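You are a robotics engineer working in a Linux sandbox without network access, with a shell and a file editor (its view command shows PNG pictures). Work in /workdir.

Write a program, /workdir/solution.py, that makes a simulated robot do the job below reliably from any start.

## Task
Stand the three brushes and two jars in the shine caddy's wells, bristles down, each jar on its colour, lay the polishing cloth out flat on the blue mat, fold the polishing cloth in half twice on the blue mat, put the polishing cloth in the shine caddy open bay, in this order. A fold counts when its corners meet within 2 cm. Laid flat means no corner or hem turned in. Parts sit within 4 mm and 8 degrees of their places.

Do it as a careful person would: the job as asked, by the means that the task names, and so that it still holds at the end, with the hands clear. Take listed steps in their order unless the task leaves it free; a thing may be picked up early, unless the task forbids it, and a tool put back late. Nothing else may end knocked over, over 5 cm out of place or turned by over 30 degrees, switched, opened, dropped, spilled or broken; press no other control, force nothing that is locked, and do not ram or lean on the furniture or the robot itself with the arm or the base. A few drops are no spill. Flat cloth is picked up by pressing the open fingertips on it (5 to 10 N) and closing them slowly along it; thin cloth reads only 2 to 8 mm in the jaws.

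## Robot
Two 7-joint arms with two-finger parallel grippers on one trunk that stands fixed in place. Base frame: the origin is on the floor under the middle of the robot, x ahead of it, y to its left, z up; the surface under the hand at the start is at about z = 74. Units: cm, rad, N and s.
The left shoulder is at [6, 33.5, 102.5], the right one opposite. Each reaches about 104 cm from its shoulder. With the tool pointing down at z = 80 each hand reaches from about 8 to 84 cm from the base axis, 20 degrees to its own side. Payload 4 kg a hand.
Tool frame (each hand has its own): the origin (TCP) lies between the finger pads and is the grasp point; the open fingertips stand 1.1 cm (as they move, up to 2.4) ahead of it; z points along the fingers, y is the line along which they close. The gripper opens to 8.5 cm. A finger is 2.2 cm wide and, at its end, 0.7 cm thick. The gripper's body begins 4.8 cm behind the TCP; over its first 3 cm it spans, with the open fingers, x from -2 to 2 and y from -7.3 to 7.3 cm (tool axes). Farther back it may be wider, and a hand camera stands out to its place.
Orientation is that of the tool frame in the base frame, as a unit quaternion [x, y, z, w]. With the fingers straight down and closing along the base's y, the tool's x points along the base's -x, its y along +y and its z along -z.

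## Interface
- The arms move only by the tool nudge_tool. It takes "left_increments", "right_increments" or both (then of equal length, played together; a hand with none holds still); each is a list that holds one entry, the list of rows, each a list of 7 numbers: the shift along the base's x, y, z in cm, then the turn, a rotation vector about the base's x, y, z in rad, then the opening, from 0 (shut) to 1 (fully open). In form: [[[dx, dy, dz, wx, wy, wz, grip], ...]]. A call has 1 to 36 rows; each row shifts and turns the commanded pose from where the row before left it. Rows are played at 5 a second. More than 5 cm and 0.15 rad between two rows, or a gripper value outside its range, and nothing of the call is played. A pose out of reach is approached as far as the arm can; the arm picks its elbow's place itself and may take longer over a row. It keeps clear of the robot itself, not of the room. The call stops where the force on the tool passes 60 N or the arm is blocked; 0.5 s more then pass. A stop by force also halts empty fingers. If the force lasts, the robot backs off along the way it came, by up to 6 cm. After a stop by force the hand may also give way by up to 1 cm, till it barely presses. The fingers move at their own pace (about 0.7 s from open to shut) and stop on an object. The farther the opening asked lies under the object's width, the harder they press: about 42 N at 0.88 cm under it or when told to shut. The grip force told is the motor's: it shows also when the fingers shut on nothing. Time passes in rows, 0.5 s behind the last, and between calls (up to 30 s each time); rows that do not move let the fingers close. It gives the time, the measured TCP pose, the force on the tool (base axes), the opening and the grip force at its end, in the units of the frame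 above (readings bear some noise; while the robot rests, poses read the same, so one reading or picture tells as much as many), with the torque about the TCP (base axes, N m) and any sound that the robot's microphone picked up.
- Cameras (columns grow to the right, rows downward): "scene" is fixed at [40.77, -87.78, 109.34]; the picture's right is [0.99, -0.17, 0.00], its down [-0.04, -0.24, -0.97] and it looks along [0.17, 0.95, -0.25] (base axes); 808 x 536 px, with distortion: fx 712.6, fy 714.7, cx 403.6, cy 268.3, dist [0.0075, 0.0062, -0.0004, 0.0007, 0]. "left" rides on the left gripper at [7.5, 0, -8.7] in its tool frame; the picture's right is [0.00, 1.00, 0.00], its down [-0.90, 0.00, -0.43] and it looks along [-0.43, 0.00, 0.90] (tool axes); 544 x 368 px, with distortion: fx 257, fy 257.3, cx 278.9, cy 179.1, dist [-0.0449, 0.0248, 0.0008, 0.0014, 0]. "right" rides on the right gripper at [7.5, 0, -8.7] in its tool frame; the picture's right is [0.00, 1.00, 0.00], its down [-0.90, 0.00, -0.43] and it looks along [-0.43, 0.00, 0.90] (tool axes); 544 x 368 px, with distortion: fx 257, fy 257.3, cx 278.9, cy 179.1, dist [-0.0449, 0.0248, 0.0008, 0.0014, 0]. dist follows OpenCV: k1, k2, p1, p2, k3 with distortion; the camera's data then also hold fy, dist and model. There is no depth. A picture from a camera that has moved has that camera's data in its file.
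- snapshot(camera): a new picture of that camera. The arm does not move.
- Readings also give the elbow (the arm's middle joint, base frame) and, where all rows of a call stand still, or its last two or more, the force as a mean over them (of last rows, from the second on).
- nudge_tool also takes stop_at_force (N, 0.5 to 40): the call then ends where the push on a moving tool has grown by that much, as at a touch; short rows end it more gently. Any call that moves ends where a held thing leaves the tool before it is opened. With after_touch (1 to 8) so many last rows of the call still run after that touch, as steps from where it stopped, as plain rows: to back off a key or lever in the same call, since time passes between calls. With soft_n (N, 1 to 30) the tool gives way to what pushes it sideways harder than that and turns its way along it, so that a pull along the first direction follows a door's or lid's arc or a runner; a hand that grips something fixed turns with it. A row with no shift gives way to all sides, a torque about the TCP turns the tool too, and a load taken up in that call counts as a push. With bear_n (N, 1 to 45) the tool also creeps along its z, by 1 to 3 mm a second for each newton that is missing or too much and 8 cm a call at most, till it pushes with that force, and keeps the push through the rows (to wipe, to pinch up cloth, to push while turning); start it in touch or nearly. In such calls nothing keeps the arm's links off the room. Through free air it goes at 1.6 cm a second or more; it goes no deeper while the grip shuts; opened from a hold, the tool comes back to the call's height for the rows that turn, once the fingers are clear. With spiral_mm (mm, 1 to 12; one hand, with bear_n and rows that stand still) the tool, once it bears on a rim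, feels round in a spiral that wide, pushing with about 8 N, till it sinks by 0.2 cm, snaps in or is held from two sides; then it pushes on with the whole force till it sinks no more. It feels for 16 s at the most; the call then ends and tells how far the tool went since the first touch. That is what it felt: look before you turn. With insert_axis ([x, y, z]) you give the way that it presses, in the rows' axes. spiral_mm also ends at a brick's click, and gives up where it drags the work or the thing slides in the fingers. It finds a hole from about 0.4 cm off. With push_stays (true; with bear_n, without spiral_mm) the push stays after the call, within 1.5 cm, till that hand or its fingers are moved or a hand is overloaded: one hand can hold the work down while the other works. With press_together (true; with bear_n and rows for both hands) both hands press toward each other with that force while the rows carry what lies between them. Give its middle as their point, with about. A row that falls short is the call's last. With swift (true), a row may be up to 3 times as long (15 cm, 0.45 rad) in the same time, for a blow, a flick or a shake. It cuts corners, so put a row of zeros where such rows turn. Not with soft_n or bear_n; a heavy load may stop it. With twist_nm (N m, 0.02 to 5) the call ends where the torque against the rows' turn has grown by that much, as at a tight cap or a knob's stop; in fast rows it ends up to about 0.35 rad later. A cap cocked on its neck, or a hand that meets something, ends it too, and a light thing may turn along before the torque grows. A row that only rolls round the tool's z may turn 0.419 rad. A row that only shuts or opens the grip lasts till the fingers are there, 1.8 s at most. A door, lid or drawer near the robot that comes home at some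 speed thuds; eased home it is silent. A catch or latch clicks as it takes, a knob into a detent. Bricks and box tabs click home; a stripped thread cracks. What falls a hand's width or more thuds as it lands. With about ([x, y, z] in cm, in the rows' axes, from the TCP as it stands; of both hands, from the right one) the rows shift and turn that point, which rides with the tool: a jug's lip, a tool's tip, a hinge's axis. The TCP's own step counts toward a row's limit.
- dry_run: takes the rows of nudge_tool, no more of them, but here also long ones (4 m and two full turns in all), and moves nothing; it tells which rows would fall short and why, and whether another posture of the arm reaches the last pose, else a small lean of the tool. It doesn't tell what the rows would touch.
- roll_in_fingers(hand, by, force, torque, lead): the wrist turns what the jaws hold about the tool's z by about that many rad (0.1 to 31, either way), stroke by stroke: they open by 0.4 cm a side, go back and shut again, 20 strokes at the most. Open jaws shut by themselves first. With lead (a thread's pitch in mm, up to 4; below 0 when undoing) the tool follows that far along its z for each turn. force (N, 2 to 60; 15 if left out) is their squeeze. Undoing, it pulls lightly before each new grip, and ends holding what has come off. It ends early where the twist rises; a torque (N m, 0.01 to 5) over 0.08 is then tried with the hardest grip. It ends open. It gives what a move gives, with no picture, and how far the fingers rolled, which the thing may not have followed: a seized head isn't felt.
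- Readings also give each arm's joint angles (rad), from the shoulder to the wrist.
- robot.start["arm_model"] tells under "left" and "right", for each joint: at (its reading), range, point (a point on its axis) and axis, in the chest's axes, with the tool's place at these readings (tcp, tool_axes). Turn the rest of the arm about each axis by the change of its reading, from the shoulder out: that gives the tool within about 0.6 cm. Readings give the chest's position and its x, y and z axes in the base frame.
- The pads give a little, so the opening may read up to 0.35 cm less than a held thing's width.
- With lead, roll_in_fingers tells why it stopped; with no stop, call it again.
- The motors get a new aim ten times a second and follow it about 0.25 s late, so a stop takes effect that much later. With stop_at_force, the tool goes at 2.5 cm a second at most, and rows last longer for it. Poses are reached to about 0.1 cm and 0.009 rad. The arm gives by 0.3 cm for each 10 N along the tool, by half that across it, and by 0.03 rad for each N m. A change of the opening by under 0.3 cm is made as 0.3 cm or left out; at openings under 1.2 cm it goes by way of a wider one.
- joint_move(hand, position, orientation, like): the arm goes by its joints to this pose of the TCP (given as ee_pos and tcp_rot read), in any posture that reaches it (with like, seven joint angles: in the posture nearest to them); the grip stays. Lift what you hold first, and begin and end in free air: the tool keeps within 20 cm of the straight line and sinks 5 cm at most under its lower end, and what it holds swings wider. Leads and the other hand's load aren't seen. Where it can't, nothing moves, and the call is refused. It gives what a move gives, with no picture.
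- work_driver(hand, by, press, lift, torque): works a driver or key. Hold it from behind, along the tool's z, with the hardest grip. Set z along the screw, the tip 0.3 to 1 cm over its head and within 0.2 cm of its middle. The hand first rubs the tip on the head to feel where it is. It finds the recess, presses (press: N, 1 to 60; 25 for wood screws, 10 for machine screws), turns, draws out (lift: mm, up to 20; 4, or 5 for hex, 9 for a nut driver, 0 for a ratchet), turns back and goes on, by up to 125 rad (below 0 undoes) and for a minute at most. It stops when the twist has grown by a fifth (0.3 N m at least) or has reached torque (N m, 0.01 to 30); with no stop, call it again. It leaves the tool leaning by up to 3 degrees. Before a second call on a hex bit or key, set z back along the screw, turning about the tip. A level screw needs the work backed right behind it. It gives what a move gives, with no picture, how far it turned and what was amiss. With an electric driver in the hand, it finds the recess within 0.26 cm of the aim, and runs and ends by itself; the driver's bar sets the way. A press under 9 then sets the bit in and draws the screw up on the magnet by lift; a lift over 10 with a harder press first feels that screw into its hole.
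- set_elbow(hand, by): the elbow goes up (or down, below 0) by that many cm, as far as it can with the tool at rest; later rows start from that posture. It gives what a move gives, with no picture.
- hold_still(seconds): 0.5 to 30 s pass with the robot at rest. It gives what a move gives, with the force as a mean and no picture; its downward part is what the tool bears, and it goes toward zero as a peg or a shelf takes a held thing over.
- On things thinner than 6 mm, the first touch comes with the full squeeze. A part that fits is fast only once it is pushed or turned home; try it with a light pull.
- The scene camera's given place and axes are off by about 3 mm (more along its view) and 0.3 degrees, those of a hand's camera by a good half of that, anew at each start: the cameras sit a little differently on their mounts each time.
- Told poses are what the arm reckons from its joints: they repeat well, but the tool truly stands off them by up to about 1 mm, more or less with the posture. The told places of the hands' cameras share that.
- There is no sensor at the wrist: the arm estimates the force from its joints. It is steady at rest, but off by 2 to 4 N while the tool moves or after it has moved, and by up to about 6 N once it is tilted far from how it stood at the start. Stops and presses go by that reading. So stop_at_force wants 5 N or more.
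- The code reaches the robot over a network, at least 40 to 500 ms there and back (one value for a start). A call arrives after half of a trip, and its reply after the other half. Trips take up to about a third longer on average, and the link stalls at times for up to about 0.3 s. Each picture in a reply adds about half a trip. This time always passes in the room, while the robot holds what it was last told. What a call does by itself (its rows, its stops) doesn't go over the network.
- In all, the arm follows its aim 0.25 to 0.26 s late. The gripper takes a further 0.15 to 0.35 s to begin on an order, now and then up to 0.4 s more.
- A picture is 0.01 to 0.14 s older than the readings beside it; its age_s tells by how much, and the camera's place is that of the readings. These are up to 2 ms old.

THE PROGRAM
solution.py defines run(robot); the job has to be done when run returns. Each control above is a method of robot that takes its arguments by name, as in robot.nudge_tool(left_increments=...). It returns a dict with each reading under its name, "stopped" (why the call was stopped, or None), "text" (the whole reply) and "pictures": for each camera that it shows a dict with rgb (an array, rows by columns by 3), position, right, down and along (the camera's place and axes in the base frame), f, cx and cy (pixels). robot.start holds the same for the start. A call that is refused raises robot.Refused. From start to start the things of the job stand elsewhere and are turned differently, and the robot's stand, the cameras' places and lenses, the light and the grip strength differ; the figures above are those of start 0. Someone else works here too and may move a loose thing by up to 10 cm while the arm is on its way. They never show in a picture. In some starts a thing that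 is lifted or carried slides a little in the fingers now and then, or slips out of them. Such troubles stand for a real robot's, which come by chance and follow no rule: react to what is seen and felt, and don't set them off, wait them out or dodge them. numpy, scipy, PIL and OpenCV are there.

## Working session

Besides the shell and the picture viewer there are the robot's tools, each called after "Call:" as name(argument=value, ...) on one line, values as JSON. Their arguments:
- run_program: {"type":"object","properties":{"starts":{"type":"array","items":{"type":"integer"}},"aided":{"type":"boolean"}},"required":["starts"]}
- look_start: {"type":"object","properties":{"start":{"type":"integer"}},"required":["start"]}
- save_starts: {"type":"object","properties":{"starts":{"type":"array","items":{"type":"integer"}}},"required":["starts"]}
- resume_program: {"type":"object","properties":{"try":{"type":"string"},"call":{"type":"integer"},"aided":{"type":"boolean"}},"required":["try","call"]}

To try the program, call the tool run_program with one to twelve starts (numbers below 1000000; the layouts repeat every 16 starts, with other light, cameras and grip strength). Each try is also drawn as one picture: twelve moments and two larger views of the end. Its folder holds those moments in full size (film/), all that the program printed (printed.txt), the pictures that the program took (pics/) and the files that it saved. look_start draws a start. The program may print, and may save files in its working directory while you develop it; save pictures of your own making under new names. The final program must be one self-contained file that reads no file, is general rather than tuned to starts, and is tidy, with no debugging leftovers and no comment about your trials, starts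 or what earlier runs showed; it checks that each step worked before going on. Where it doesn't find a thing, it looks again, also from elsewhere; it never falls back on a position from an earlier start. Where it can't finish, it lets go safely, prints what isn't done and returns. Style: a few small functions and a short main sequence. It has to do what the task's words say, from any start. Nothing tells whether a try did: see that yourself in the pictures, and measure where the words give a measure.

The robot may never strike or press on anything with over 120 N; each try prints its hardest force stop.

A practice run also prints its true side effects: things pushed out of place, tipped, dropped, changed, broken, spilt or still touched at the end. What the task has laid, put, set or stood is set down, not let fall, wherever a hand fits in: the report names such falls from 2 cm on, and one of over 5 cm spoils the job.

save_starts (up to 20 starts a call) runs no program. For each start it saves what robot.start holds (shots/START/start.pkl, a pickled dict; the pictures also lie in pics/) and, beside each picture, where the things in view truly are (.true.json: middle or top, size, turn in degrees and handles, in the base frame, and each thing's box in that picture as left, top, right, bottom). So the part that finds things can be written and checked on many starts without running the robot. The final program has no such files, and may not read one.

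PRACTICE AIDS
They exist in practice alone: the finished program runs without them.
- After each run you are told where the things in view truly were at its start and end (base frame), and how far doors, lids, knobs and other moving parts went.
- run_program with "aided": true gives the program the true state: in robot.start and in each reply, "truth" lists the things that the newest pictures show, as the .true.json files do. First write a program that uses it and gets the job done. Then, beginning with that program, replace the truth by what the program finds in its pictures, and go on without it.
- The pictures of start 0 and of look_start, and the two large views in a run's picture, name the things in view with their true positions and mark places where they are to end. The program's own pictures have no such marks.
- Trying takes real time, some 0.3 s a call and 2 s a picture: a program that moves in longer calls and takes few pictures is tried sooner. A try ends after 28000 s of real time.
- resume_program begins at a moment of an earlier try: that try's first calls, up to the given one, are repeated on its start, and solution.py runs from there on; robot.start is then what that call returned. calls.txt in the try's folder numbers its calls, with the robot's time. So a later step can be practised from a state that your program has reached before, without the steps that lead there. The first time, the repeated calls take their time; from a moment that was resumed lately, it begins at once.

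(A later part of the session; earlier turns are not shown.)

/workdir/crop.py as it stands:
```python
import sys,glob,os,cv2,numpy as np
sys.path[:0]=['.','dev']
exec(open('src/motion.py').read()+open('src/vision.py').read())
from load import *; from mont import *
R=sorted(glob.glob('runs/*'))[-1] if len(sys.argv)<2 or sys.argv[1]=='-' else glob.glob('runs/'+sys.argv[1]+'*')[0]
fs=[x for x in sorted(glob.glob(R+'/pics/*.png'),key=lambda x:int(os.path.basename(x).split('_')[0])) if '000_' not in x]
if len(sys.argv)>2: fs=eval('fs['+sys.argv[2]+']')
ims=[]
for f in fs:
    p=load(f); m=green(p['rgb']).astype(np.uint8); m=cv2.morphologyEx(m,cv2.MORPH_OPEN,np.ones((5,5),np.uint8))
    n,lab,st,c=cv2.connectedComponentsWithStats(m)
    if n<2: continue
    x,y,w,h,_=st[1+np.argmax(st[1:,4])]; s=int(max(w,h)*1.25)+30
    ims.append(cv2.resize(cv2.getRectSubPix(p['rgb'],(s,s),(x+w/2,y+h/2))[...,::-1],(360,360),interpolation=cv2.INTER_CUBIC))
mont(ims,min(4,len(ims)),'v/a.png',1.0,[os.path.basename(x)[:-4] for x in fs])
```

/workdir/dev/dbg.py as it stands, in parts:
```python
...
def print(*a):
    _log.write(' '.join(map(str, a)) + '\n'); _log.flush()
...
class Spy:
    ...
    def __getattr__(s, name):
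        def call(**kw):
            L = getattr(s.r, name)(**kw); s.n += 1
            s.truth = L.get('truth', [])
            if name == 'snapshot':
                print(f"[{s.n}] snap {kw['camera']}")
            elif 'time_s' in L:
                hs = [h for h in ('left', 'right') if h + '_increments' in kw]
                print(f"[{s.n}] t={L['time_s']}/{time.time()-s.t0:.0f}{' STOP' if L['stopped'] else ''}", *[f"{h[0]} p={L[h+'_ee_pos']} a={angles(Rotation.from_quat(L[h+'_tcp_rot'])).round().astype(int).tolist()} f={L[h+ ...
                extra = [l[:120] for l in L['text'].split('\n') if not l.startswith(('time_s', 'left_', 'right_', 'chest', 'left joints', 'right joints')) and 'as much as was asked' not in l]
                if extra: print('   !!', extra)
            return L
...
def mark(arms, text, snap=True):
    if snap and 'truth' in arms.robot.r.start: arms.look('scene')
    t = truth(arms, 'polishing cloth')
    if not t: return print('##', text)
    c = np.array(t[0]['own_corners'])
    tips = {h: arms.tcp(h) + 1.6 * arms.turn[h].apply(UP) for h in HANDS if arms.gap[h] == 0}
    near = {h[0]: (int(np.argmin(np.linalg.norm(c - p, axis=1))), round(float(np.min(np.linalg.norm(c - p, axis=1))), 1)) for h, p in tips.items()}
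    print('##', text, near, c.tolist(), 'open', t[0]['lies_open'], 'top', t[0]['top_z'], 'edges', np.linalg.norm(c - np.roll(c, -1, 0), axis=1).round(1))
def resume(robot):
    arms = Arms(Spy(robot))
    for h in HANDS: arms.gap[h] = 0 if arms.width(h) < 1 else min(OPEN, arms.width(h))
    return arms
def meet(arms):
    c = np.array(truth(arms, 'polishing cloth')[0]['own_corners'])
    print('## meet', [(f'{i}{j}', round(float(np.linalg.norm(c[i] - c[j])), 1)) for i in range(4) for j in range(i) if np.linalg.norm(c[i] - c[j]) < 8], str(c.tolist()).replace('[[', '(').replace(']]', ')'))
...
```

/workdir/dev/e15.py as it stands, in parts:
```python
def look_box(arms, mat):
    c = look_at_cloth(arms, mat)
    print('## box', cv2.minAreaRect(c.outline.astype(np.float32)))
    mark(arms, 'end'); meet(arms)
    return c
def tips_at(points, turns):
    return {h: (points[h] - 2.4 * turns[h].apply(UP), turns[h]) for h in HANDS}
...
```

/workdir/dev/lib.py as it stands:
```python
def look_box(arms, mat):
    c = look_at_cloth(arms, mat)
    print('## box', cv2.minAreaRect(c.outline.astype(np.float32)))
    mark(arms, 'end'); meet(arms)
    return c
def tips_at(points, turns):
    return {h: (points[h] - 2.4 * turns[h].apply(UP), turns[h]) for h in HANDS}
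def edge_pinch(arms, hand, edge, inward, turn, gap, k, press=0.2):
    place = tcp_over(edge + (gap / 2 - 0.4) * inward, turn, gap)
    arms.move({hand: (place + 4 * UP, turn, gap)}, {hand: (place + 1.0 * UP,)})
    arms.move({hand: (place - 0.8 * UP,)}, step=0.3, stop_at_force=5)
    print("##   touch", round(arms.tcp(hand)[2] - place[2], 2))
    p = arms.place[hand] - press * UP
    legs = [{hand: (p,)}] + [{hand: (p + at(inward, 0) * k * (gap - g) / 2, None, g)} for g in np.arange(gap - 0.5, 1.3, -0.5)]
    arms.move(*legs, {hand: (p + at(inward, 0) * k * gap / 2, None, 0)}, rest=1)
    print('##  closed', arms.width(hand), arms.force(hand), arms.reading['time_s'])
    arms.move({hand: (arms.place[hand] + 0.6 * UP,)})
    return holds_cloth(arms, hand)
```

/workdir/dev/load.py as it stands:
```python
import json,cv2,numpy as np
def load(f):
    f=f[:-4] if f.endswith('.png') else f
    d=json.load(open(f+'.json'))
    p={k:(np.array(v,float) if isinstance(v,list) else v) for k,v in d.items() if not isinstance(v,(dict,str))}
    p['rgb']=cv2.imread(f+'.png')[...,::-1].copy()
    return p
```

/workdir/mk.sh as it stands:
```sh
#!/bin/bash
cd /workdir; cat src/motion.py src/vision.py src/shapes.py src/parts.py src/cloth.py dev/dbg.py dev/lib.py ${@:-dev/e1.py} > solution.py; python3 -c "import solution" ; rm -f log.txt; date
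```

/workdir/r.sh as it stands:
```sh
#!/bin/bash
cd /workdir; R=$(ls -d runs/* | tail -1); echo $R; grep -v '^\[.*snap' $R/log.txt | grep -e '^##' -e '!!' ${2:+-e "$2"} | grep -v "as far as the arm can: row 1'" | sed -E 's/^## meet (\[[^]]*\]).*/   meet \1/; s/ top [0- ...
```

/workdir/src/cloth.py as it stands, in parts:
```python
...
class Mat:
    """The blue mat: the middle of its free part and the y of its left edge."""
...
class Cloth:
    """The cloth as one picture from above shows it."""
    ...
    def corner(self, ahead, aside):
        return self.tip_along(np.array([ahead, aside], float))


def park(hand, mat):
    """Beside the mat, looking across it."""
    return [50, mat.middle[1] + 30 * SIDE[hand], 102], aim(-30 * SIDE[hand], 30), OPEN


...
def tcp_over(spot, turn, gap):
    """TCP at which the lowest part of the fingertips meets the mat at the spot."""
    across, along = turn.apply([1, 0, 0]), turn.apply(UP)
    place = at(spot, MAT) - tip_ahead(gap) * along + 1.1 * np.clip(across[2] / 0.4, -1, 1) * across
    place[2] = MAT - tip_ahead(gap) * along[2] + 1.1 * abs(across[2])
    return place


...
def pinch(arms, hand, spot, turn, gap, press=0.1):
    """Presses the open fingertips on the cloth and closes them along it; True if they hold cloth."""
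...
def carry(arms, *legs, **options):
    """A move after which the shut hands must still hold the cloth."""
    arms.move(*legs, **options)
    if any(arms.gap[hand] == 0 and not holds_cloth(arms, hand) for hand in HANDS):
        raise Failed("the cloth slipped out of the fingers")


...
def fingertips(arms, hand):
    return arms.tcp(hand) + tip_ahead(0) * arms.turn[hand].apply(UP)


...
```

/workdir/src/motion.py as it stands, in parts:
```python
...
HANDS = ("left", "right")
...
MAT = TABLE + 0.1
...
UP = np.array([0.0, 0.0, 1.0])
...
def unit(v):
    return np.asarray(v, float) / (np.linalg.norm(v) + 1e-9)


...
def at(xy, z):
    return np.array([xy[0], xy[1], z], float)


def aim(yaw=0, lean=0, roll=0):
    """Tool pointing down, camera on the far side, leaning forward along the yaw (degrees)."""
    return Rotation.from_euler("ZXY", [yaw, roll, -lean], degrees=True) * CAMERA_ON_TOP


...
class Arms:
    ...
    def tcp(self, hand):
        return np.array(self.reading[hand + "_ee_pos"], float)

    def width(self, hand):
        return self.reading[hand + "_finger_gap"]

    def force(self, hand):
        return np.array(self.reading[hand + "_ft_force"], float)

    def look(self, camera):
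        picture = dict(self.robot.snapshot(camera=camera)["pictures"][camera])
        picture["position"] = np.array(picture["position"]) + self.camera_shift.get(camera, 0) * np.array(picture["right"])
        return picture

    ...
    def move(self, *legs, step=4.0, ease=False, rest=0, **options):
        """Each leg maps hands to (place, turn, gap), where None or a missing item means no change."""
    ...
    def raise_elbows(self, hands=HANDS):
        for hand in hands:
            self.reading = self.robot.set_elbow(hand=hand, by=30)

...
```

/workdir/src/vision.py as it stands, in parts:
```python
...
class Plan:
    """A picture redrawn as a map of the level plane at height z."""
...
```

View /workdir/v/a.png

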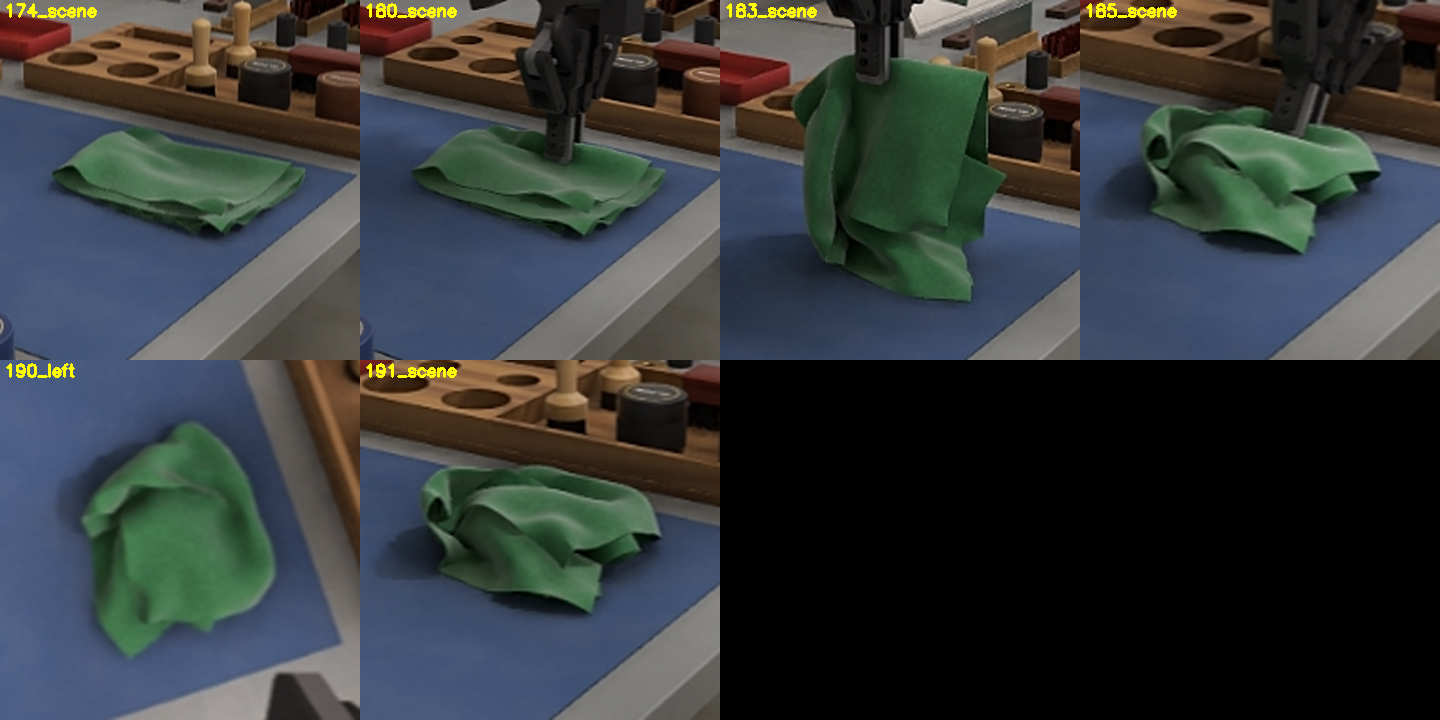

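```bash
cd /workdir && sed -i "s/'as much as was asked' not in l/'as much as was asked' not in l and 'stops so far' not in l/" dev/dbg.py && cat > dev/e20.py <<'E'
def crease_pinch(arms, hand, edge, turn, gap, k=1.0, press=0.3):
    inward = turn.apply([0, -1, 0])[:2]; inward = unit(inward) * np.sign(inward[1])
    place = tcp_over(edge + (gap / 2 - 0.4) * inward, turn, gap)
    arms.move({hand: (place + 6 * UP, turn, gap)}, {hand: (place + 1.6 * UP,)})
    arms.move({hand: (place - 0.8 * UP,)}, step=0.3, stop_at_force=5)
    print("##   touch", round(arms.tcp(hand)[2] - place[2], 2))
    p = arms.place[hand] - press * UP
    P = lambda g: p + at(inward, 0) * k * (gap - g) / 2
    arms.move({hand: (p,)}, *[{hand: (P(g), None, g)} for g in np.arange(gap - 0.5, 1.3, -0.5)], {hand: (P(0.7), None, 0)}, rest=1)
    print('##  closed', arms.width(hand), arms.force(hand), arms.tcp(hand)[2] - place[2])
    arms.move({hand: (arms.place[hand] + (0.6 + press) * UP,)})
    print('##  width', arms.width(hand))
def run(robot):
    arms = resume(robot)
    mat = Mat([70.8, 13], 31)
    arms.raise_elbows()
    cloth = look_box(arms, mat)
    o = cloth.outline
    T = lambda tilt: {'right': aim(0, 25, tilt), 'left': aim(0, 47, tilt)}
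    tip = cloth.corner(-1, -1)
    arms.move({'left': (tcp_over(tip + [0, 1], T(0)['left'], 3) + [-3, 0, 7], T(0)['left'], 3.2)})
    arms.raise_elbows(['left'])
    near = Cloth(arms.look('left'), mat).outline
    x = np.median(near[(np.abs(near[:, 1] - tip[1] - 2.5) < 0.6) & (np.abs(near[:, 0] - tip[0]) < 2)][:, 0])
    y = np.median(near[(np.abs(near[:, 0] - x - 1.0) < 0.6) & (np.abs(near[:, 1] - tip[1]) < 2)][:, 1])
    print('## near', tip, x, y)
    crease_pinch(arms, 'left', np.array([x + 0.4, y]), T(4)['left'], 3.0)
    mark(arms, 'took near'); meet(arms)
    tip = cloth.corner(1, -1)
    spot = np.array([tip[0] - 1.6, o[np.abs(o[:, 0] - tip[0] + 1.6) < 0.5][:, 1].min()])
    arms.move({'right': (tcp_over(spot, T(0)['right'], 3) + [0, -12, 10], T(0)['right'], 3)})
    crease_pinch(arms, 'right', spot, T(8)['right'], 3.2)
    mark(arms, 'took'); meet(arms)
    held = {h: fingertips(arms, h) for h in HANDS}
    A = lambda y, z, tilt: tips_at({h: at([held[h][0], y], z + held[h][2] - 0.6) for h in HANDS}, T(tilt))
    carry(arms, A(5, 6, 10), A(8, 14, 10), step=2)
    carry(arms, A(11, 14, 15), ease=True, rest=4, step=1.5)
    mark(arms, 'hang'); meet(arms)
    carry(arms, A(10, 10.5, 20), A(4.5, 5, 22), A(1, 2.3, 22), A(-1, 1.3, 22), step=1.5)
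    mark(arms, 'laid'); meet(arms)
    arms.move({hand: (None, None, 2) for hand in HANDS}, rest=1)
    arms.move({hand: (arms.place[hand] + [0, -1, 3],) for hand in HANDS}, {'left': (arms.place['left'] + [-4, 6, 8],), 'right': (arms.place['right'] + [0, -14, 12],)})
    look_box(arms, mat)
E
./mk.sh dev/e20.py
```

```text
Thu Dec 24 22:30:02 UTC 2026
```

Call:
resume_program(try="041_start4", call=134, aided=true)

```text
start 4: the program ran to its end; ended at 318 s after 31 calls; force stops 0; side effects: none; picture: runs/043_start4/film.png
truly, at the start (base frame, cm): black cream jar middle [65.2, -13.6, 76.9], turned 0.0 degrees; brown cream jar middle [57.4, -13.6, 76.9], turned 0.0 degrees; dauber brush middle [71.8, -13.3, 78.7], turned -90.0 degrees; dauber brush middle [71.8, -21.3, 78.7], turned -90.0 degrees; shine brush middle [61.2, -21.3, 76.8], turned 0.0 degrees; polishing cloth middle [77.2, 4.6, 76.1], its own corners [[70.2, 12.6, 77.3], [68.8, 5.5, 74.2], [83.0, 1.4, 74.2], [86.7, 10.8, 76.1]], 25% lying open; blue mat top [70.8, 13.0, 74.1], turned -90.0 degrees; shine caddy open bay top [64.3, -17.3, 74.8], turned 0.0 degrees; thumb nut middle [55.8, -31.2, 74.7], turned -90.0 degrees; spacer middle [55.8, -36.8, 75.7], turned -90.0 degrees; thumb nut middle [62.0, -31.2, 74.7], turned -90.0 degrees; spacer middle [62.0, -36.8, 75.7], turned -90.0 degrees; thumb nut middle [68.2, -31.2, 74.7], turned -90.0 degrees; spacer middle [68.2, -36.8, 75.7], turned -90.0 degrees; sole brush middle [56.3, -46.5, 76.0], turned -88.0 degrees; sole brush middle [62.5, -46.5, 76.0], turned -91.0 degrees
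truly, at the end (base frame, cm): black cream jar middle [65.2, -13.6, 76.9], turned 0.0 degrees; brown cream jar middle [57.5, -13.7, 76.9], turned 0.0 degrees; dauber brush middle [71.8, -13.3, 78.7], turned -90.0 degrees; dauber brush middle [71.8, -21.3, 78.7], turned -90.0 degrees; shine brush middle [61.2, -21.3, 76.8], turned 0.0 degrees; polishing cloth middle [62.6, 3.3, 74.8], its own corners [[56.2, 9.9, 74.3], [55.0, 9.5, 74.2], [54.4, 9.6, 74.5], [55.0, 7.4, 75.2]], 25% lying open; blue mat top [70.8, 13.0, 74.1], turned -90.0 degrees; shine caddy open bay top [64.3, -17.3, 74.8], turned 0.0 degrees; thumb nut middle [55.8, -31.2, 74.7], turned -90.0 degrees; thumb nut middle [62.0, -31.2, 74.7], turned -90.0 degrees; spacer middle [55.8, -36.8, 75.7], turned -90.0 degrees; spacer middle [62.0, -36.8, 75.7], turned -90.0 degrees; thumb nut middle [68.2, -31.2, 74.7], turned -90.0 degrees; shine caddy middle [71.0, -17.3, 75.4], turned 0.0 degrees; spacer middle [68.2, -36.8, 75.7], turned -90.0 degrees; navy cream jar middle [57.3, 36.3, 76.1], turned -90.0 degrees
```

```bash
cd /workdir && ./r.sh 40 && python3 crop.py - 1:
```

```text
runs/043_start4
## box ((63.41233825683594, 4.893599510192871), (13.547711372375488, 17.030349731445312), 87.59402465820312)
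## end {} [[57.5, 11.9, 74.2], [55.6, 10.9, 74.2], [55.4, 12.0, 74.9], [56.3, 10.4, 75.4]] open 0.25 edges [2.1 1.3 1.9 2.3]
   meet [(10, 2.1), (20, 2.2), (21, 1.3), (30, 2.3), (31, 1.5), (32, 1.9)]
## near [55.  -1.2] 54.8 -0.6999999999999993
##   touch 0.26
##  closed 0.31 [6.8 1.1 8.2] 0.4748339395340082
##  width 0.23
## took near {l: (3, 8.5)} [[57.3, 12.1, 74.2], [55.4, 10.8, 74.2], [54.8, 12.0, 75.1], [55.5, 10.0, 75.3]] open 0.24 edges [2.3 1.6 2.1 3. ]
   meet [(10, 2.3), (20, 2.7), (21, 1.6), (30, 3.0), (31, 1.4), (32, 2.1)]
##   touch 0.44
##  closed 0.29 [-1.2 -2.8  4.3] 0.4610350297957524
##  width 0.29
## took {l: (3, 8.6), r: (3, 17.5)} [[57.3, 12.1, 74.2], [55.4, 10.8, 74.2], [55.0, 11.9, 75.1], [56.0, 10.0, 75.3]] open 0.23 edges [2.3 1.5 2.2 2.7]
   meet [(10, 2.3), (20, 2.5), (21, 1.5), (30, 2.7), (31, 1.5), (32, 2.2)]
## hang {l: (3, 8.7), r: (3, 17.6)} [[56.4, 10.3, 75.9], [55.0, 10.0, 77.9], [54.3, 12.4, 78.0], [55.1, 12.3, 81.1]] open 0.1 edges [2.5 2.5 3.2 5.7]
   meet [(10, 2.5), (20, 3.6), (21, 2.5), (30, 5.7), (31, 3.9), (32, 3.2)]
## laid {l: (3, 8.7), r: (3, 17.8)} [[56.2, 9.9, 74.3], [55.0, 9.5, 74.2], [54.3, 9.6, 74.6], [55.0, 7.3, 75.2]] open 0.23 edges [1.3 0.8 2.5 3. ]
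   meet [(10, 1.3), (20, 1.9), (21, 0.8), (30, 3.0), (31, 2.4), (32, 2.5)]
## box ((62.599998474121094, 2.950000047683716), (13.5, 17.0), 90.0)
## end {} [[56.2, 9.9, 74.3], [55.0, 9.5, 74.2], [54.4, 9.6, 74.5], [55.0, 7.4, 75.2]] open 0.25 edges [1.3 0.7 2.4 2.9]
   meet [(10, 1.3), (20, 1.8), (21, 0.7), (30, 2.9), (31, 2.3), (32, 2.4)]
```

View /workdir/v/a.png

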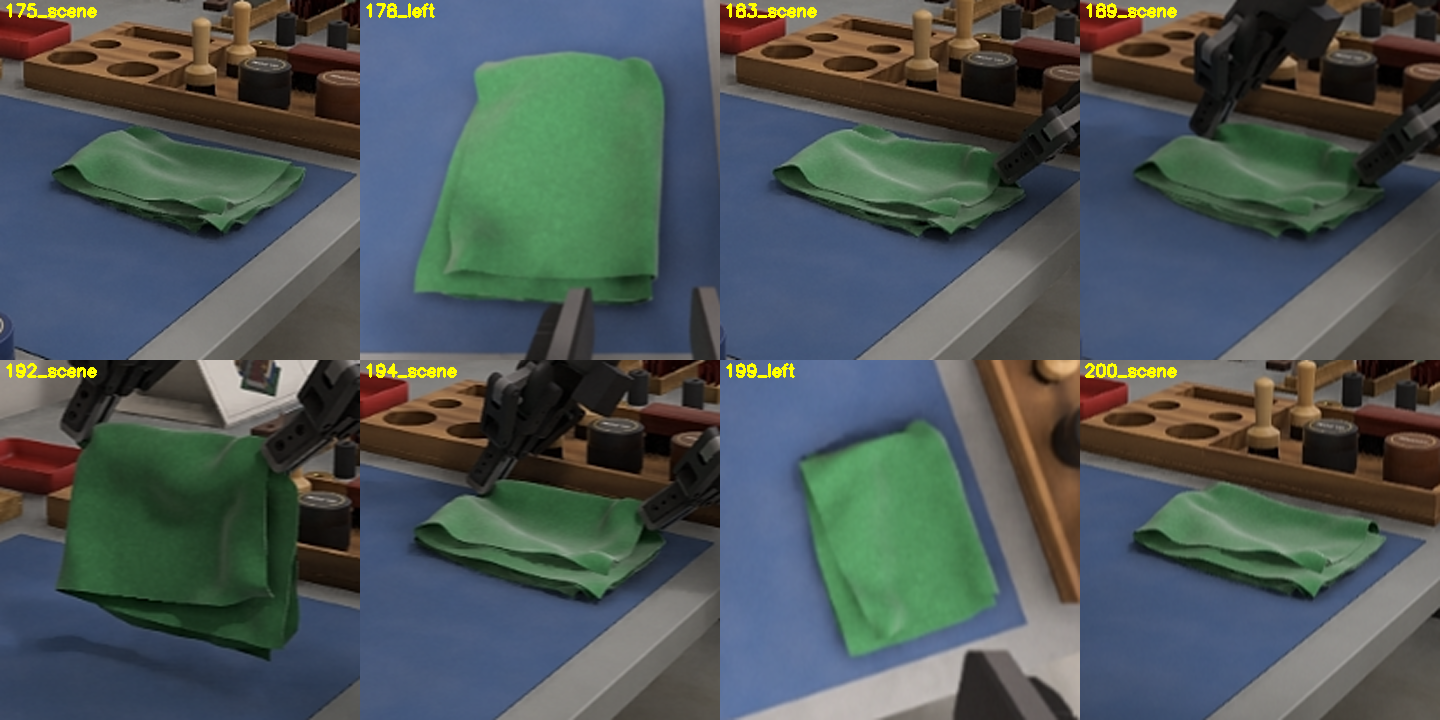

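```bash
cd /workdir && cat > dev/e21.py <<'E'
def hem_view(arms, mat, spot):
    turn = aim(0, 47)
    arms.move({'left': (tcp_over(spot, turn, 6) + [-4, 0, 4], turn, 7)})
    pic = arms.look('left')
    near = Cloth(pic, mat)
    o = near.rims[np.abs(near.rims[:, 1] - spot[1]) < 2]
    o = o[np.abs(o[:, 0] - spot[0]) < 3]
    x = np.median(o[:, 0])
    plan = Plan(pic, MAT + 0.2, (x - 0.5, spot[1] - 1.5), (x + 3, spot[1] + 1.5))
    print('## hem', x, plan.rgb[..., 1].mean(0).round().astype(int).tolist())
    return x
def slide(arms, spot, by, ease):
    turn = aim(0, 47)
    place = tcp_over(spot, turn, 3.2)
    arms.move({'left': (place + 1.3 * UP, turn, 3.2)})
    arms.move({'left': (place - 0.8 * UP,)}, step=0.3, stop_at_force=5)
    p = arms.place['left'] + ease * UP
    print('## touch', arms.tcp('left')[2] - place[2], arms.force('left'))
    arms.move({'left': (p,)}, {'left': (p + [by, 0, 0],)}, step=0.4, rest=1)
    print('## slid', arms.tcp('left') - place, arms.force('left'))
    arms.move({'left': (arms.place['left'] + 2 * UP,)})
def run(robot):
    arms = resume(robot)
    mat = Mat([70.8, 13], 31)
    arms.move({'right': park('right', mat)})
    arms.raise_elbows()
    x = hem_view(arms, mat, np.array([55.3, 12]))
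    mark(arms, 'before')
    for by, ease in ((0.7, 0.0), (0.7, 0.05), (-0.4, 0.1)):
        slide(arms, np.array([x + 2.0, 12]), by, ease)
        x = hem_view(arms, mat, np.array([55.3, 12]))
        mark(arms, 'after')
E
./mk.sh dev/e21.py
```

```text
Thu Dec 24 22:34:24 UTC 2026
```

Call:
resume_program(try="024_start4", call=109, aided=true)

```text
start 4: the program ran to its end; ended at 247 s after 27 calls; force stops 0; side effects: none; picture: runs/044_start4/film.png
truly, at the start (base frame, cm): black cream jar middle [65.2, -13.6, 76.9], turned 0.0 degrees; brown cream jar middle [57.4, -13.6, 76.9], turned 0.0 degrees; dauber brush middle [71.8, -13.3, 78.7], turned -90.0 degrees; dauber brush middle [71.8, -21.3, 78.7], turned -90.0 degrees; shine brush middle [61.2, -21.3, 76.8], turned 0.0 degrees; polishing cloth middle [77.2, 4.6, 76.1], its own corners [[70.2, 12.6, 77.3], [68.8, 5.5, 74.2], [83.0, 1.4, 74.2], [86.7, 10.8, 76.1]], 25% lying open; blue mat top [70.8, 13.0, 74.1], turned -90.0 degrees; shine caddy open bay top [64.3, -17.3, 74.8], turned 0.0 degrees; thumb nut middle [55.8, -31.2, 74.7], turned -90.0 degrees; spacer middle [55.8, -36.8, 75.7], turned -90.0 degrees; thumb nut middle [62.0, -31.2, 74.7], turned -90.0 degrees; spacer middle [62.0, -36.8, 75.7], turned -90.0 degrees; thumb nut middle [68.2, -31.2, 74.7], turned -90.0 degrees; spacer middle [68.2, -36.8, 75.7], turned -90.0 degrees; sole brush middle [56.3, -46.5, 76.0], turned -88.0 degrees; sole brush middle [62.5, -46.5, 76.0], turned -91.0 degrees
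truly, at the end (base frame, cm): black cream jar middle [65.2, -13.6, 76.9], turned 0.0 degrees; brown cream jar middle [57.5, -13.7, 76.9], turned 0.0 degrees; dauber brush middle [71.8, -13.3, 78.7], turned -90.0 degrees; dauber brush middle [71.8, -21.3, 78.7], turned -90.0 degrees; shine brush middle [61.2, -21.3, 76.8], turned 0.0 degrees; polishing cloth middle [63.3, 11.9, 74.4], its own corners [[55.3, -0.5, 75.0], [55.8, 0.0, 74.8], [55.9, 24.8, 74.2], [55.5, 24.3, 74.6]], 51% lying open; blue mat top [70.8, 13.0, 74.1], turned -90.0 degrees; shine caddy open bay top [64.3, -17.3, 74.8], turned 0.0 degrees; navy cream jar middle [57.3, 36.3, 76.1], turned -90.0 degrees; suede brush middle [68.3, 36.3, 76.0], turned -2.0 degrees; thumb nut middle [62.0, -31.2, 74.7], turned -90.0 degrees; spacer middle [55.8, -36.8, 75.7], turned -90.0 degrees; spacer middle [62.0, -36.8, 75.7], turned -90.0 degrees; thumb nut middle [68.2, -31.2, 74.7], turned -90.0 degrees; shine caddy middle [71.0, -17.3, 75.4], turned 0.0 degrees; spacer middle [68.2, -36.8, 75.7], turned -90.0 degrees
```

```bash
cd /workdir && ./r.sh 40 && python3 crop.py - ::2
```

```text
runs/044_start4
## hem 55.4 [89, 86, 82, 81, 108, 143, 147, 147, 148, 148, 150, 152, 153, 153, 153, 153, 153, 152, 151, 151, 151, 151, 151, 151, 150, 149, 148, 147, 148, 148, 148, 148, 148, 150, 150]
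## before {} [[55.3, -0.6, 74.9], [55.8, 0.0, 74.8], [55.9, 24.8, 74.2], [55.4, 24.5, 74.4]] open 0.51 edges [ 0.8 24.8  0.6 25.1]
## touch 0.36437247194645295 [2.8 4.2 3.7]
## slid [0.68 0.04 0.34] [3.2 2.5 2.8]
## hem 55.4 [90, 89, 88, 88, 93, 117, 126, 124, 136, 143, 143, 143, 143, 144, 145, 146, 145, 145, 144, 143, 142, 142, 141, 141, 142, 142, 142, 141, 140, 140, 139, 139, 140, 141, 140]
## after {} [[55.3, -0.5, 75.0], [55.9, 0.0, 74.9], [55.9, 24.8, 74.2], [55.5, 24.3, 74.5]] open 0.51 edges [ 0.8 24.8  0.7 24.8]
## touch 0.37437247194645806 [2.6 3.1 3.9]
## slid [0.64 0.01 0.37] [1.9 3.3 1.2]
## hem 55.4 [82, 81, 80, 80, 88, 105, 112, 112, 112, 126, 131, 131, 130, 130, 130, 131, 131, 131, 131, 130, 129, 129, 128, 128, 128, 128, 128, 128, 128, 127, 126, 125, 125, 126, 127]
## after {} [[55.3, -0.4, 75.0], [55.8, 0.0, 74.8], [55.9, 24.8, 74.2], [55.5, 24.2, 74.6]] open 0.51 edges [ 0.7 24.8  0.8 24.6]
## touch 0.28437247194645465 [2.  1.4 2.5]
## slid [-0.41  0.04  0.29] [3.7 2.  0.5]
## hem 55.3 [91, 90, 85, 84, 96, 121, 125, 131, 147, 148, 148, 148, 148, 150, 151, 152, 152, 151, 151, 150, 149, 149, 148, 148, 149, 149, 149, 148, 147, 146, 145, 146, 147, 147, 147]
## after {} [[55.3, -0.5, 75.0], [55.8, 0.0, 74.8], [55.9, 24.8, 74.2], [55.5, 24.3, 74.6]] open 0.51 edges [ 0.7 24.8  0.8 24.8]
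```

View /workdir/v/a.png

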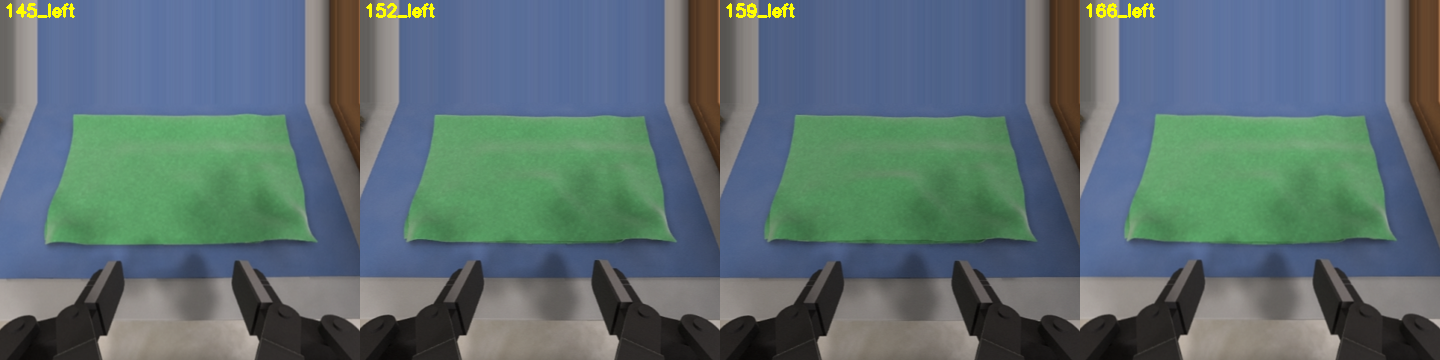

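```bash
cd /workdir && python3 - <<'E'
s=open('dev/e21.py').read()
s=s[:s.index('def run')]
s+='''
T = lambda tilt: {'right': aim(0, 25, tilt), 'left': aim(0, 47, tilt)}
def apart2(arms):
    arms.move({hand: (None, None, 2) for hand in HANDS}, rest=1)
    arms.move({hand: (arms.place[hand] + [0, -1, 3],) for hand in HANDS}, {'left': (arms.place['left'] + [-4, 6, 8],), 'right': (arms.place['right'] + [0, -14, 12],)})
def take_line(arms, near, far, gap):
    print('## near', pinch(arms, 'left', near, T(0)['left'], gap, 0.2), arms.width('left'))
    mark(arms, 'took near')
    arms.move({'right': (tcp_over(far, T(0)['right'], gap) + [0, -12, 10], T(0)['right'], gap)}, {'right': (tcp_over(far, T(0)['right'], gap) + [0, 0, 5],)})
    print('## far', pinch(arms, 'right', far, T(0)['right'], gap, 0.25), arms.width('right'))
    mark(arms, 'took')
    held = {h: fingertips(arms, h) for h in HANDS}
    return lambda y, z, tilt: tips_at({h: at([held[h][0], y], z + held[h][2] - 0.6) for h in HANDS}, T(tilt))
def fold2(arms, mat):
    cloth = look_box(arms, mat)
    mids = {e: (cloth.corner(e, 1) + cloth.corner(e, -1)) / 2 for e in (1, -1)}
    x = hem_view(arms, mat, mids[-1])
    slide(arms, np.array([x + 1.6, mids[-1][1]]), 2.0, 0.0)
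    x = hem_view(arms, mat, mids[-1])
    mark(arms, 'slid')
    A = take_line(arms, np.array([x + 0.3, mids[-1][1]]), mids[1] - [1.6, 0], 3.2)
    carry(arms, A(12, 14, 15), step=2)
    carry(arms, A(17, 14, 18), ease=True, rest=5, step=1.5)
    mark(arms, 'hang'); meet(arms)
    carry(arms, A(16, 11.5, 20), A(9.5, 5.5, 22), A(4.5, 2.3, 22), A(2.5, 1.3, 22), step=1.5)
    mark(arms, 'laid'); meet(arms)
    apart2(arms)
def transfer(arms, mat):
    arms.raise_elbows()
    cloth = look_box(arms, mat)
    o = cloth.outline
    side = lambda x: o[np.abs(o[:, 0] - x) < 1][:, 1].min()
    tip, end = cloth.corner(-1, -1), cloth.corner(1, -1)
    y = side(tip[0] + 2) + 2.0
    x = hem_view(arms, mat, np.array([tip[0], y + 0.5]))
    A = take_line(arms, np.array([x + 0.3, y]), np.array([end[0] - 1.6, side(end[0] - 2.5) + 2.0]), 2.8)
    carry(arms, A(y + 5, 7, 0), A(y + 8, 15.5, 0), step=2)
    carry(arms, A(y + 12, 15.5, 0), ease=True, rest=4, step=1.5)
    mark(arms, 'hang'); meet(arms)
    carry(arms, A(y + 11, 12, 0), A(y + 5, 6, 0), A(y + 1, 2.5, 0), A(y - 0.5, 1.6, 0), step=1.5)
    mark(arms, 'dragged'); meet(arms)
    carry(arms, A(y + 0.7, 1.0, 0), step=1.5)
    mark(arms, 'laid'); meet(arms)
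    apart2(arms)
    look_box(arms, mat)
def run(robot):
    arms = resume(robot)
    mat = Mat([70.8, 13], 31)
    arms.raise_elbows()
    fold2(arms, mat)
    transfer(arms, mat)
'''
open('dev/e22.py','w').write(s)
E
./mk.sh dev/e22.py
```

```text
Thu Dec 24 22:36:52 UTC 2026
```

Call:
resume_program(try="024_start4", call=109, aided=true)

```text
start 4: the program ran to its end; ended at 330 s after 65 calls; force stops 0; side effects: none; picture: runs/045_start4/film.png
truly, at the start (base frame, cm): black cream jar middle [65.2, -13.6, 76.9], turned 0.0 degrees; brown cream jar middle [57.4, -13.6, 76.9], turned 0.0 degrees; dauber brush middle [71.8, -13.3, 78.7], turned -90.0 degrees; dauber brush middle [71.8, -21.3, 78.7], turned -90.0 degrees; shine brush middle [61.2, -21.3, 76.8], turned 0.0 degrees; polishing cloth middle [77.2, 4.6, 76.1], its own corners [[70.2, 12.6, 77.3], [68.8, 5.5, 74.2], [83.0, 1.4, 74.2], [86.7, 10.8, 76.1]], 25% lying open; blue mat top [70.8, 13.0, 74.1], turned -90.0 degrees; shine caddy open bay top [64.3, -17.3, 74.8], turned 0.0 degrees; thumb nut middle [55.8, -31.2, 74.7], turned -90.0 degrees; spacer middle [55.8, -36.8, 75.7], turned -90.0 degrees; thumb nut middle [62.0, -31.2, 74.7], turned -90.0 degrees; spacer middle [62.0, -36.8, 75.7], turned -90.0 degrees; thumb nut middle [68.2, -31.2, 74.7], turned -90.0 degrees; spacer middle [68.2, -36.8, 75.7], turned -90.0 degrees; sole brush middle [56.3, -46.5, 76.0], turned -88.0 degrees; sole brush middle [62.5, -46.5, 76.0], turned -91.0 degrees
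truly, at the end (base frame, cm): black cream jar middle [65.2, -13.6, 76.9], turned 0.0 degrees; brown cream jar middle [57.5, -13.7, 76.9], turned 0.0 degrees; dauber brush middle [71.8, -13.3, 78.7], turned -90.0 degrees; dauber brush middle [71.8, -21.3, 78.7], turned -90.0 degrees; shine brush middle [61.2, -21.3, 76.8], turned 0.0 degrees; polishing cloth middle [63.6, 6.4, 75.1], its own corners [[56.6, 10.4, 74.2], [56.1, 12.4, 74.2], [56.3, 12.6, 74.2], [56.5, 12.7, 74.6]], 25% lying open; blue mat top [70.8, 13.0, 74.1], turned -90.0 degrees; shine caddy open bay top [64.3, -17.3, 74.8], turned 0.0 degrees; thumb nut middle [55.8, -31.2, 74.7], turned -90.0 degrees; thumb nut middle [62.0, -31.2, 74.7], turned -90.0 degrees; spacer middle [55.8, -36.8, 75.7], turned -90.0 degrees; spacer middle [62.0, -36.8, 75.7], turned -90.0 degrees; thumb nut middle [68.2, -31.2, 74.7], turned -90.0 degrees; shine caddy middle [71.0, -17.3, 75.4], turned 0.0 degrees; spacer middle [68.2, -36.8, 75.7], turned -90.0 degrees; navy cream jar middle [57.3, 36.3, 76.1], turned -90.0 degrees
```

```bash
cd /workdir && ./r.sh 50 && python3 crop.py - 3:
```

```text
runs/045_start4
## box ((63.5950813293457, 11.754190444946289), (26.23297691345215, 16.718523025512695), 89.70158386230469)
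## end {} [[55.3, -0.6, 74.9], [55.8, 0.0, 74.8], [55.9, 24.8, 74.2], [55.4, 24.5, 74.4]] open 0.51 edges [ 0.8 24.8  0.6 25.1]
   meet [(10, 0.8), (32, 0.6)]
## hem 55.349999999999994 [78, 75, 71, 68, 72, 105, 129, 133, 133, 134, 134, 136, 138, 139, 140, 140, 140, 139, 139, 138, 138, 138, 139, 139, 138, 137, 137, 136, 135, 136, 136, 136, 136, 137, 137]
## touch 0.37437247194645806 [2.8 2.8 3.3]
## slid [1.97 0.07 0.37] [4.3 3.3 2. ]
## hem 55.8 [81, 80, 79, 81, 90, 97, 102, 107, 108, 116, 125, 127, 127, 127, 126, 126, 127, 128, 127, 127, 127, 126, 125, 124, 124, 125, 125, 125, 125, 124, 124, 124, 124, 124, 125]
## slid {} [[55.4, -0.3, 75.0], [55.8, 0.1, 74.7], [56.0, 24.7, 74.2], [55.7, 24.1, 74.7]] open 0.5 edges [ 0.6 24.6  0.8 24.4]
## near True 0.39
## took near {l: (3, 11.2)} [[55.1, 0.5, 75.0], [55.4, 0.7, 74.8], [55.1, 23.5, 74.2], [55.0, 22.8, 74.5]] open 0.48 edges [ 0.4 22.8  0.8 22.3]
## far True 0.21
## took {l: (1, 11.2), r: (1, 18.3)} [[56.2, 0.3, 75.0], [56.3, 0.7, 74.8], [55.7, 23.4, 74.2], [55.8, 22.9, 74.5]] open 0.45 edges [ 0.5 22.7  0.6 22.6]
## hang {l: (3, 12.0), r: (3, 18.5)} [[55.7, 14.9, 77.0], [55.5, 15.2, 77.2], [56.5, 16.3, 76.5], [56.4, 17.1, 77.5]] open 0.1 edges [0.4 1.6 1.3 2.4]
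   meet [(10, 0.4), (20, 1.7), (21, 1.6), (30, 2.4), (31, 2.1), (32, 1.3)]
## laid {l: (0, 6.7), r: (0, 16.2)} [[56.0, 8.5, 74.2], [55.1, 12.3, 74.2], [56.0, 14.0, 74.2], [56.0, 13.5, 74.8]] open 0.25 edges [3.9 1.9 0.8 5. ]
   meet [(10, 3.9), (20, 5.5), (21, 1.9), (30, 5.0), (31, 1.6), (32, 0.8)]
## box ((63.899993896484375, 7.4499993324279785), (13.29999828338623, 17.599994659423828), 90.0)
## end {} [[56.0, 8.5, 74.2], [55.1, 12.3, 74.2], [56.0, 14.0, 74.2], [55.9, 13.5, 74.8]] open 0.25 edges [3.9 1.9 0.8 5. ]
   meet [(10, 3.9), (20, 5.5), (21, 1.9), (30, 5.0), (31, 1.6), (32, 0.8)]
## hem 55.699999999999996 [69, 67, 64, 63, 68, 78, 84, 87, 95, 98, 98, 109, 121, 128, 130, 131, 131, 132, 132, 131, 130, 130, 131, 131, 131, 130, 130, 130, 130, 130, 130, 131, 131, 131, 131]
## near True 0.31
## took near {l: (0, 5.8)} [[55.9, 8.4, 74.2], [54.8, 12.1, 74.2], [55.2, 13.1, 74.2], [55.2, 12.6, 74.8]] open 0.25 edges [3.9 1.1 0.8 4.3]
## far True 0.39
## took {l: (0, 5.8), r: (0, 16.4)} [[55.9, 8.4, 74.2], [55.0, 12.2, 74.2], [55.8, 13.0, 74.4], [55.9, 12.6, 75.0]] open 0.22 edges [3.9 1.1 0.7 4.3]
## hang {l: (3, 11.2), r: (3, 18.5)} [[56.8, 12.2, 79.3], [56.0, 13.9, 79.3], [56.4, 15.6, 78.8], [56.3, 16.4, 80.1]] open 0.09 edges [1.9 1.8 1.5 4.3]
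   meet [(10, 1.9), (20, 3.5), (21, 1.8), (30, 4.3), (31, 2.6), (32, 1.5)]
## dragged {l: (0, 8.4), r: (0, 16.9)} [[56.5, 10.3, 74.2], [56.0, 12.4, 74.2], [56.2, 12.6, 74.3], [56.4, 12.4, 74.7]] open 0.22 edges [2.2 0.3 0.5 2.2]
   meet [(10, 2.2), (20, 2.3), (21, 0.3), (30, 2.2), (31, 0.6), (32, 0.5)]
## laid {l: (0, 7.2), r: (0, 16.3)} [[56.6, 10.4, 74.2], [56.1, 12.4, 74.2], [56.3, 12.6, 74.2], [56.6, 12.6, 74.7]] open 0.21 edges [2.1 0.3 0.6 2.3]
   meet [(10, 2.1), (20, 2.2), (21, 0.3), (30, 2.3), (31, 0.7), (32, 0.6)]
## box ((64.19039916992188, 6.107979774475098), (13.438212394714355, 17.11861801147461), 87.13756561279297)
## end {} [[56.6, 10.4, 74.2], [56.1, 12.4, 74.2], [56.3, 12.6, 74.2], [56.5, 12.7, 74.6]] open 0.25 edges [2.1 0.3 0.5 2.3]
   meet [(10, 2.1), (20, 2.2), (21, 0.3), (30, 2.3), (31, 0.6), (32, 0.5)]
```

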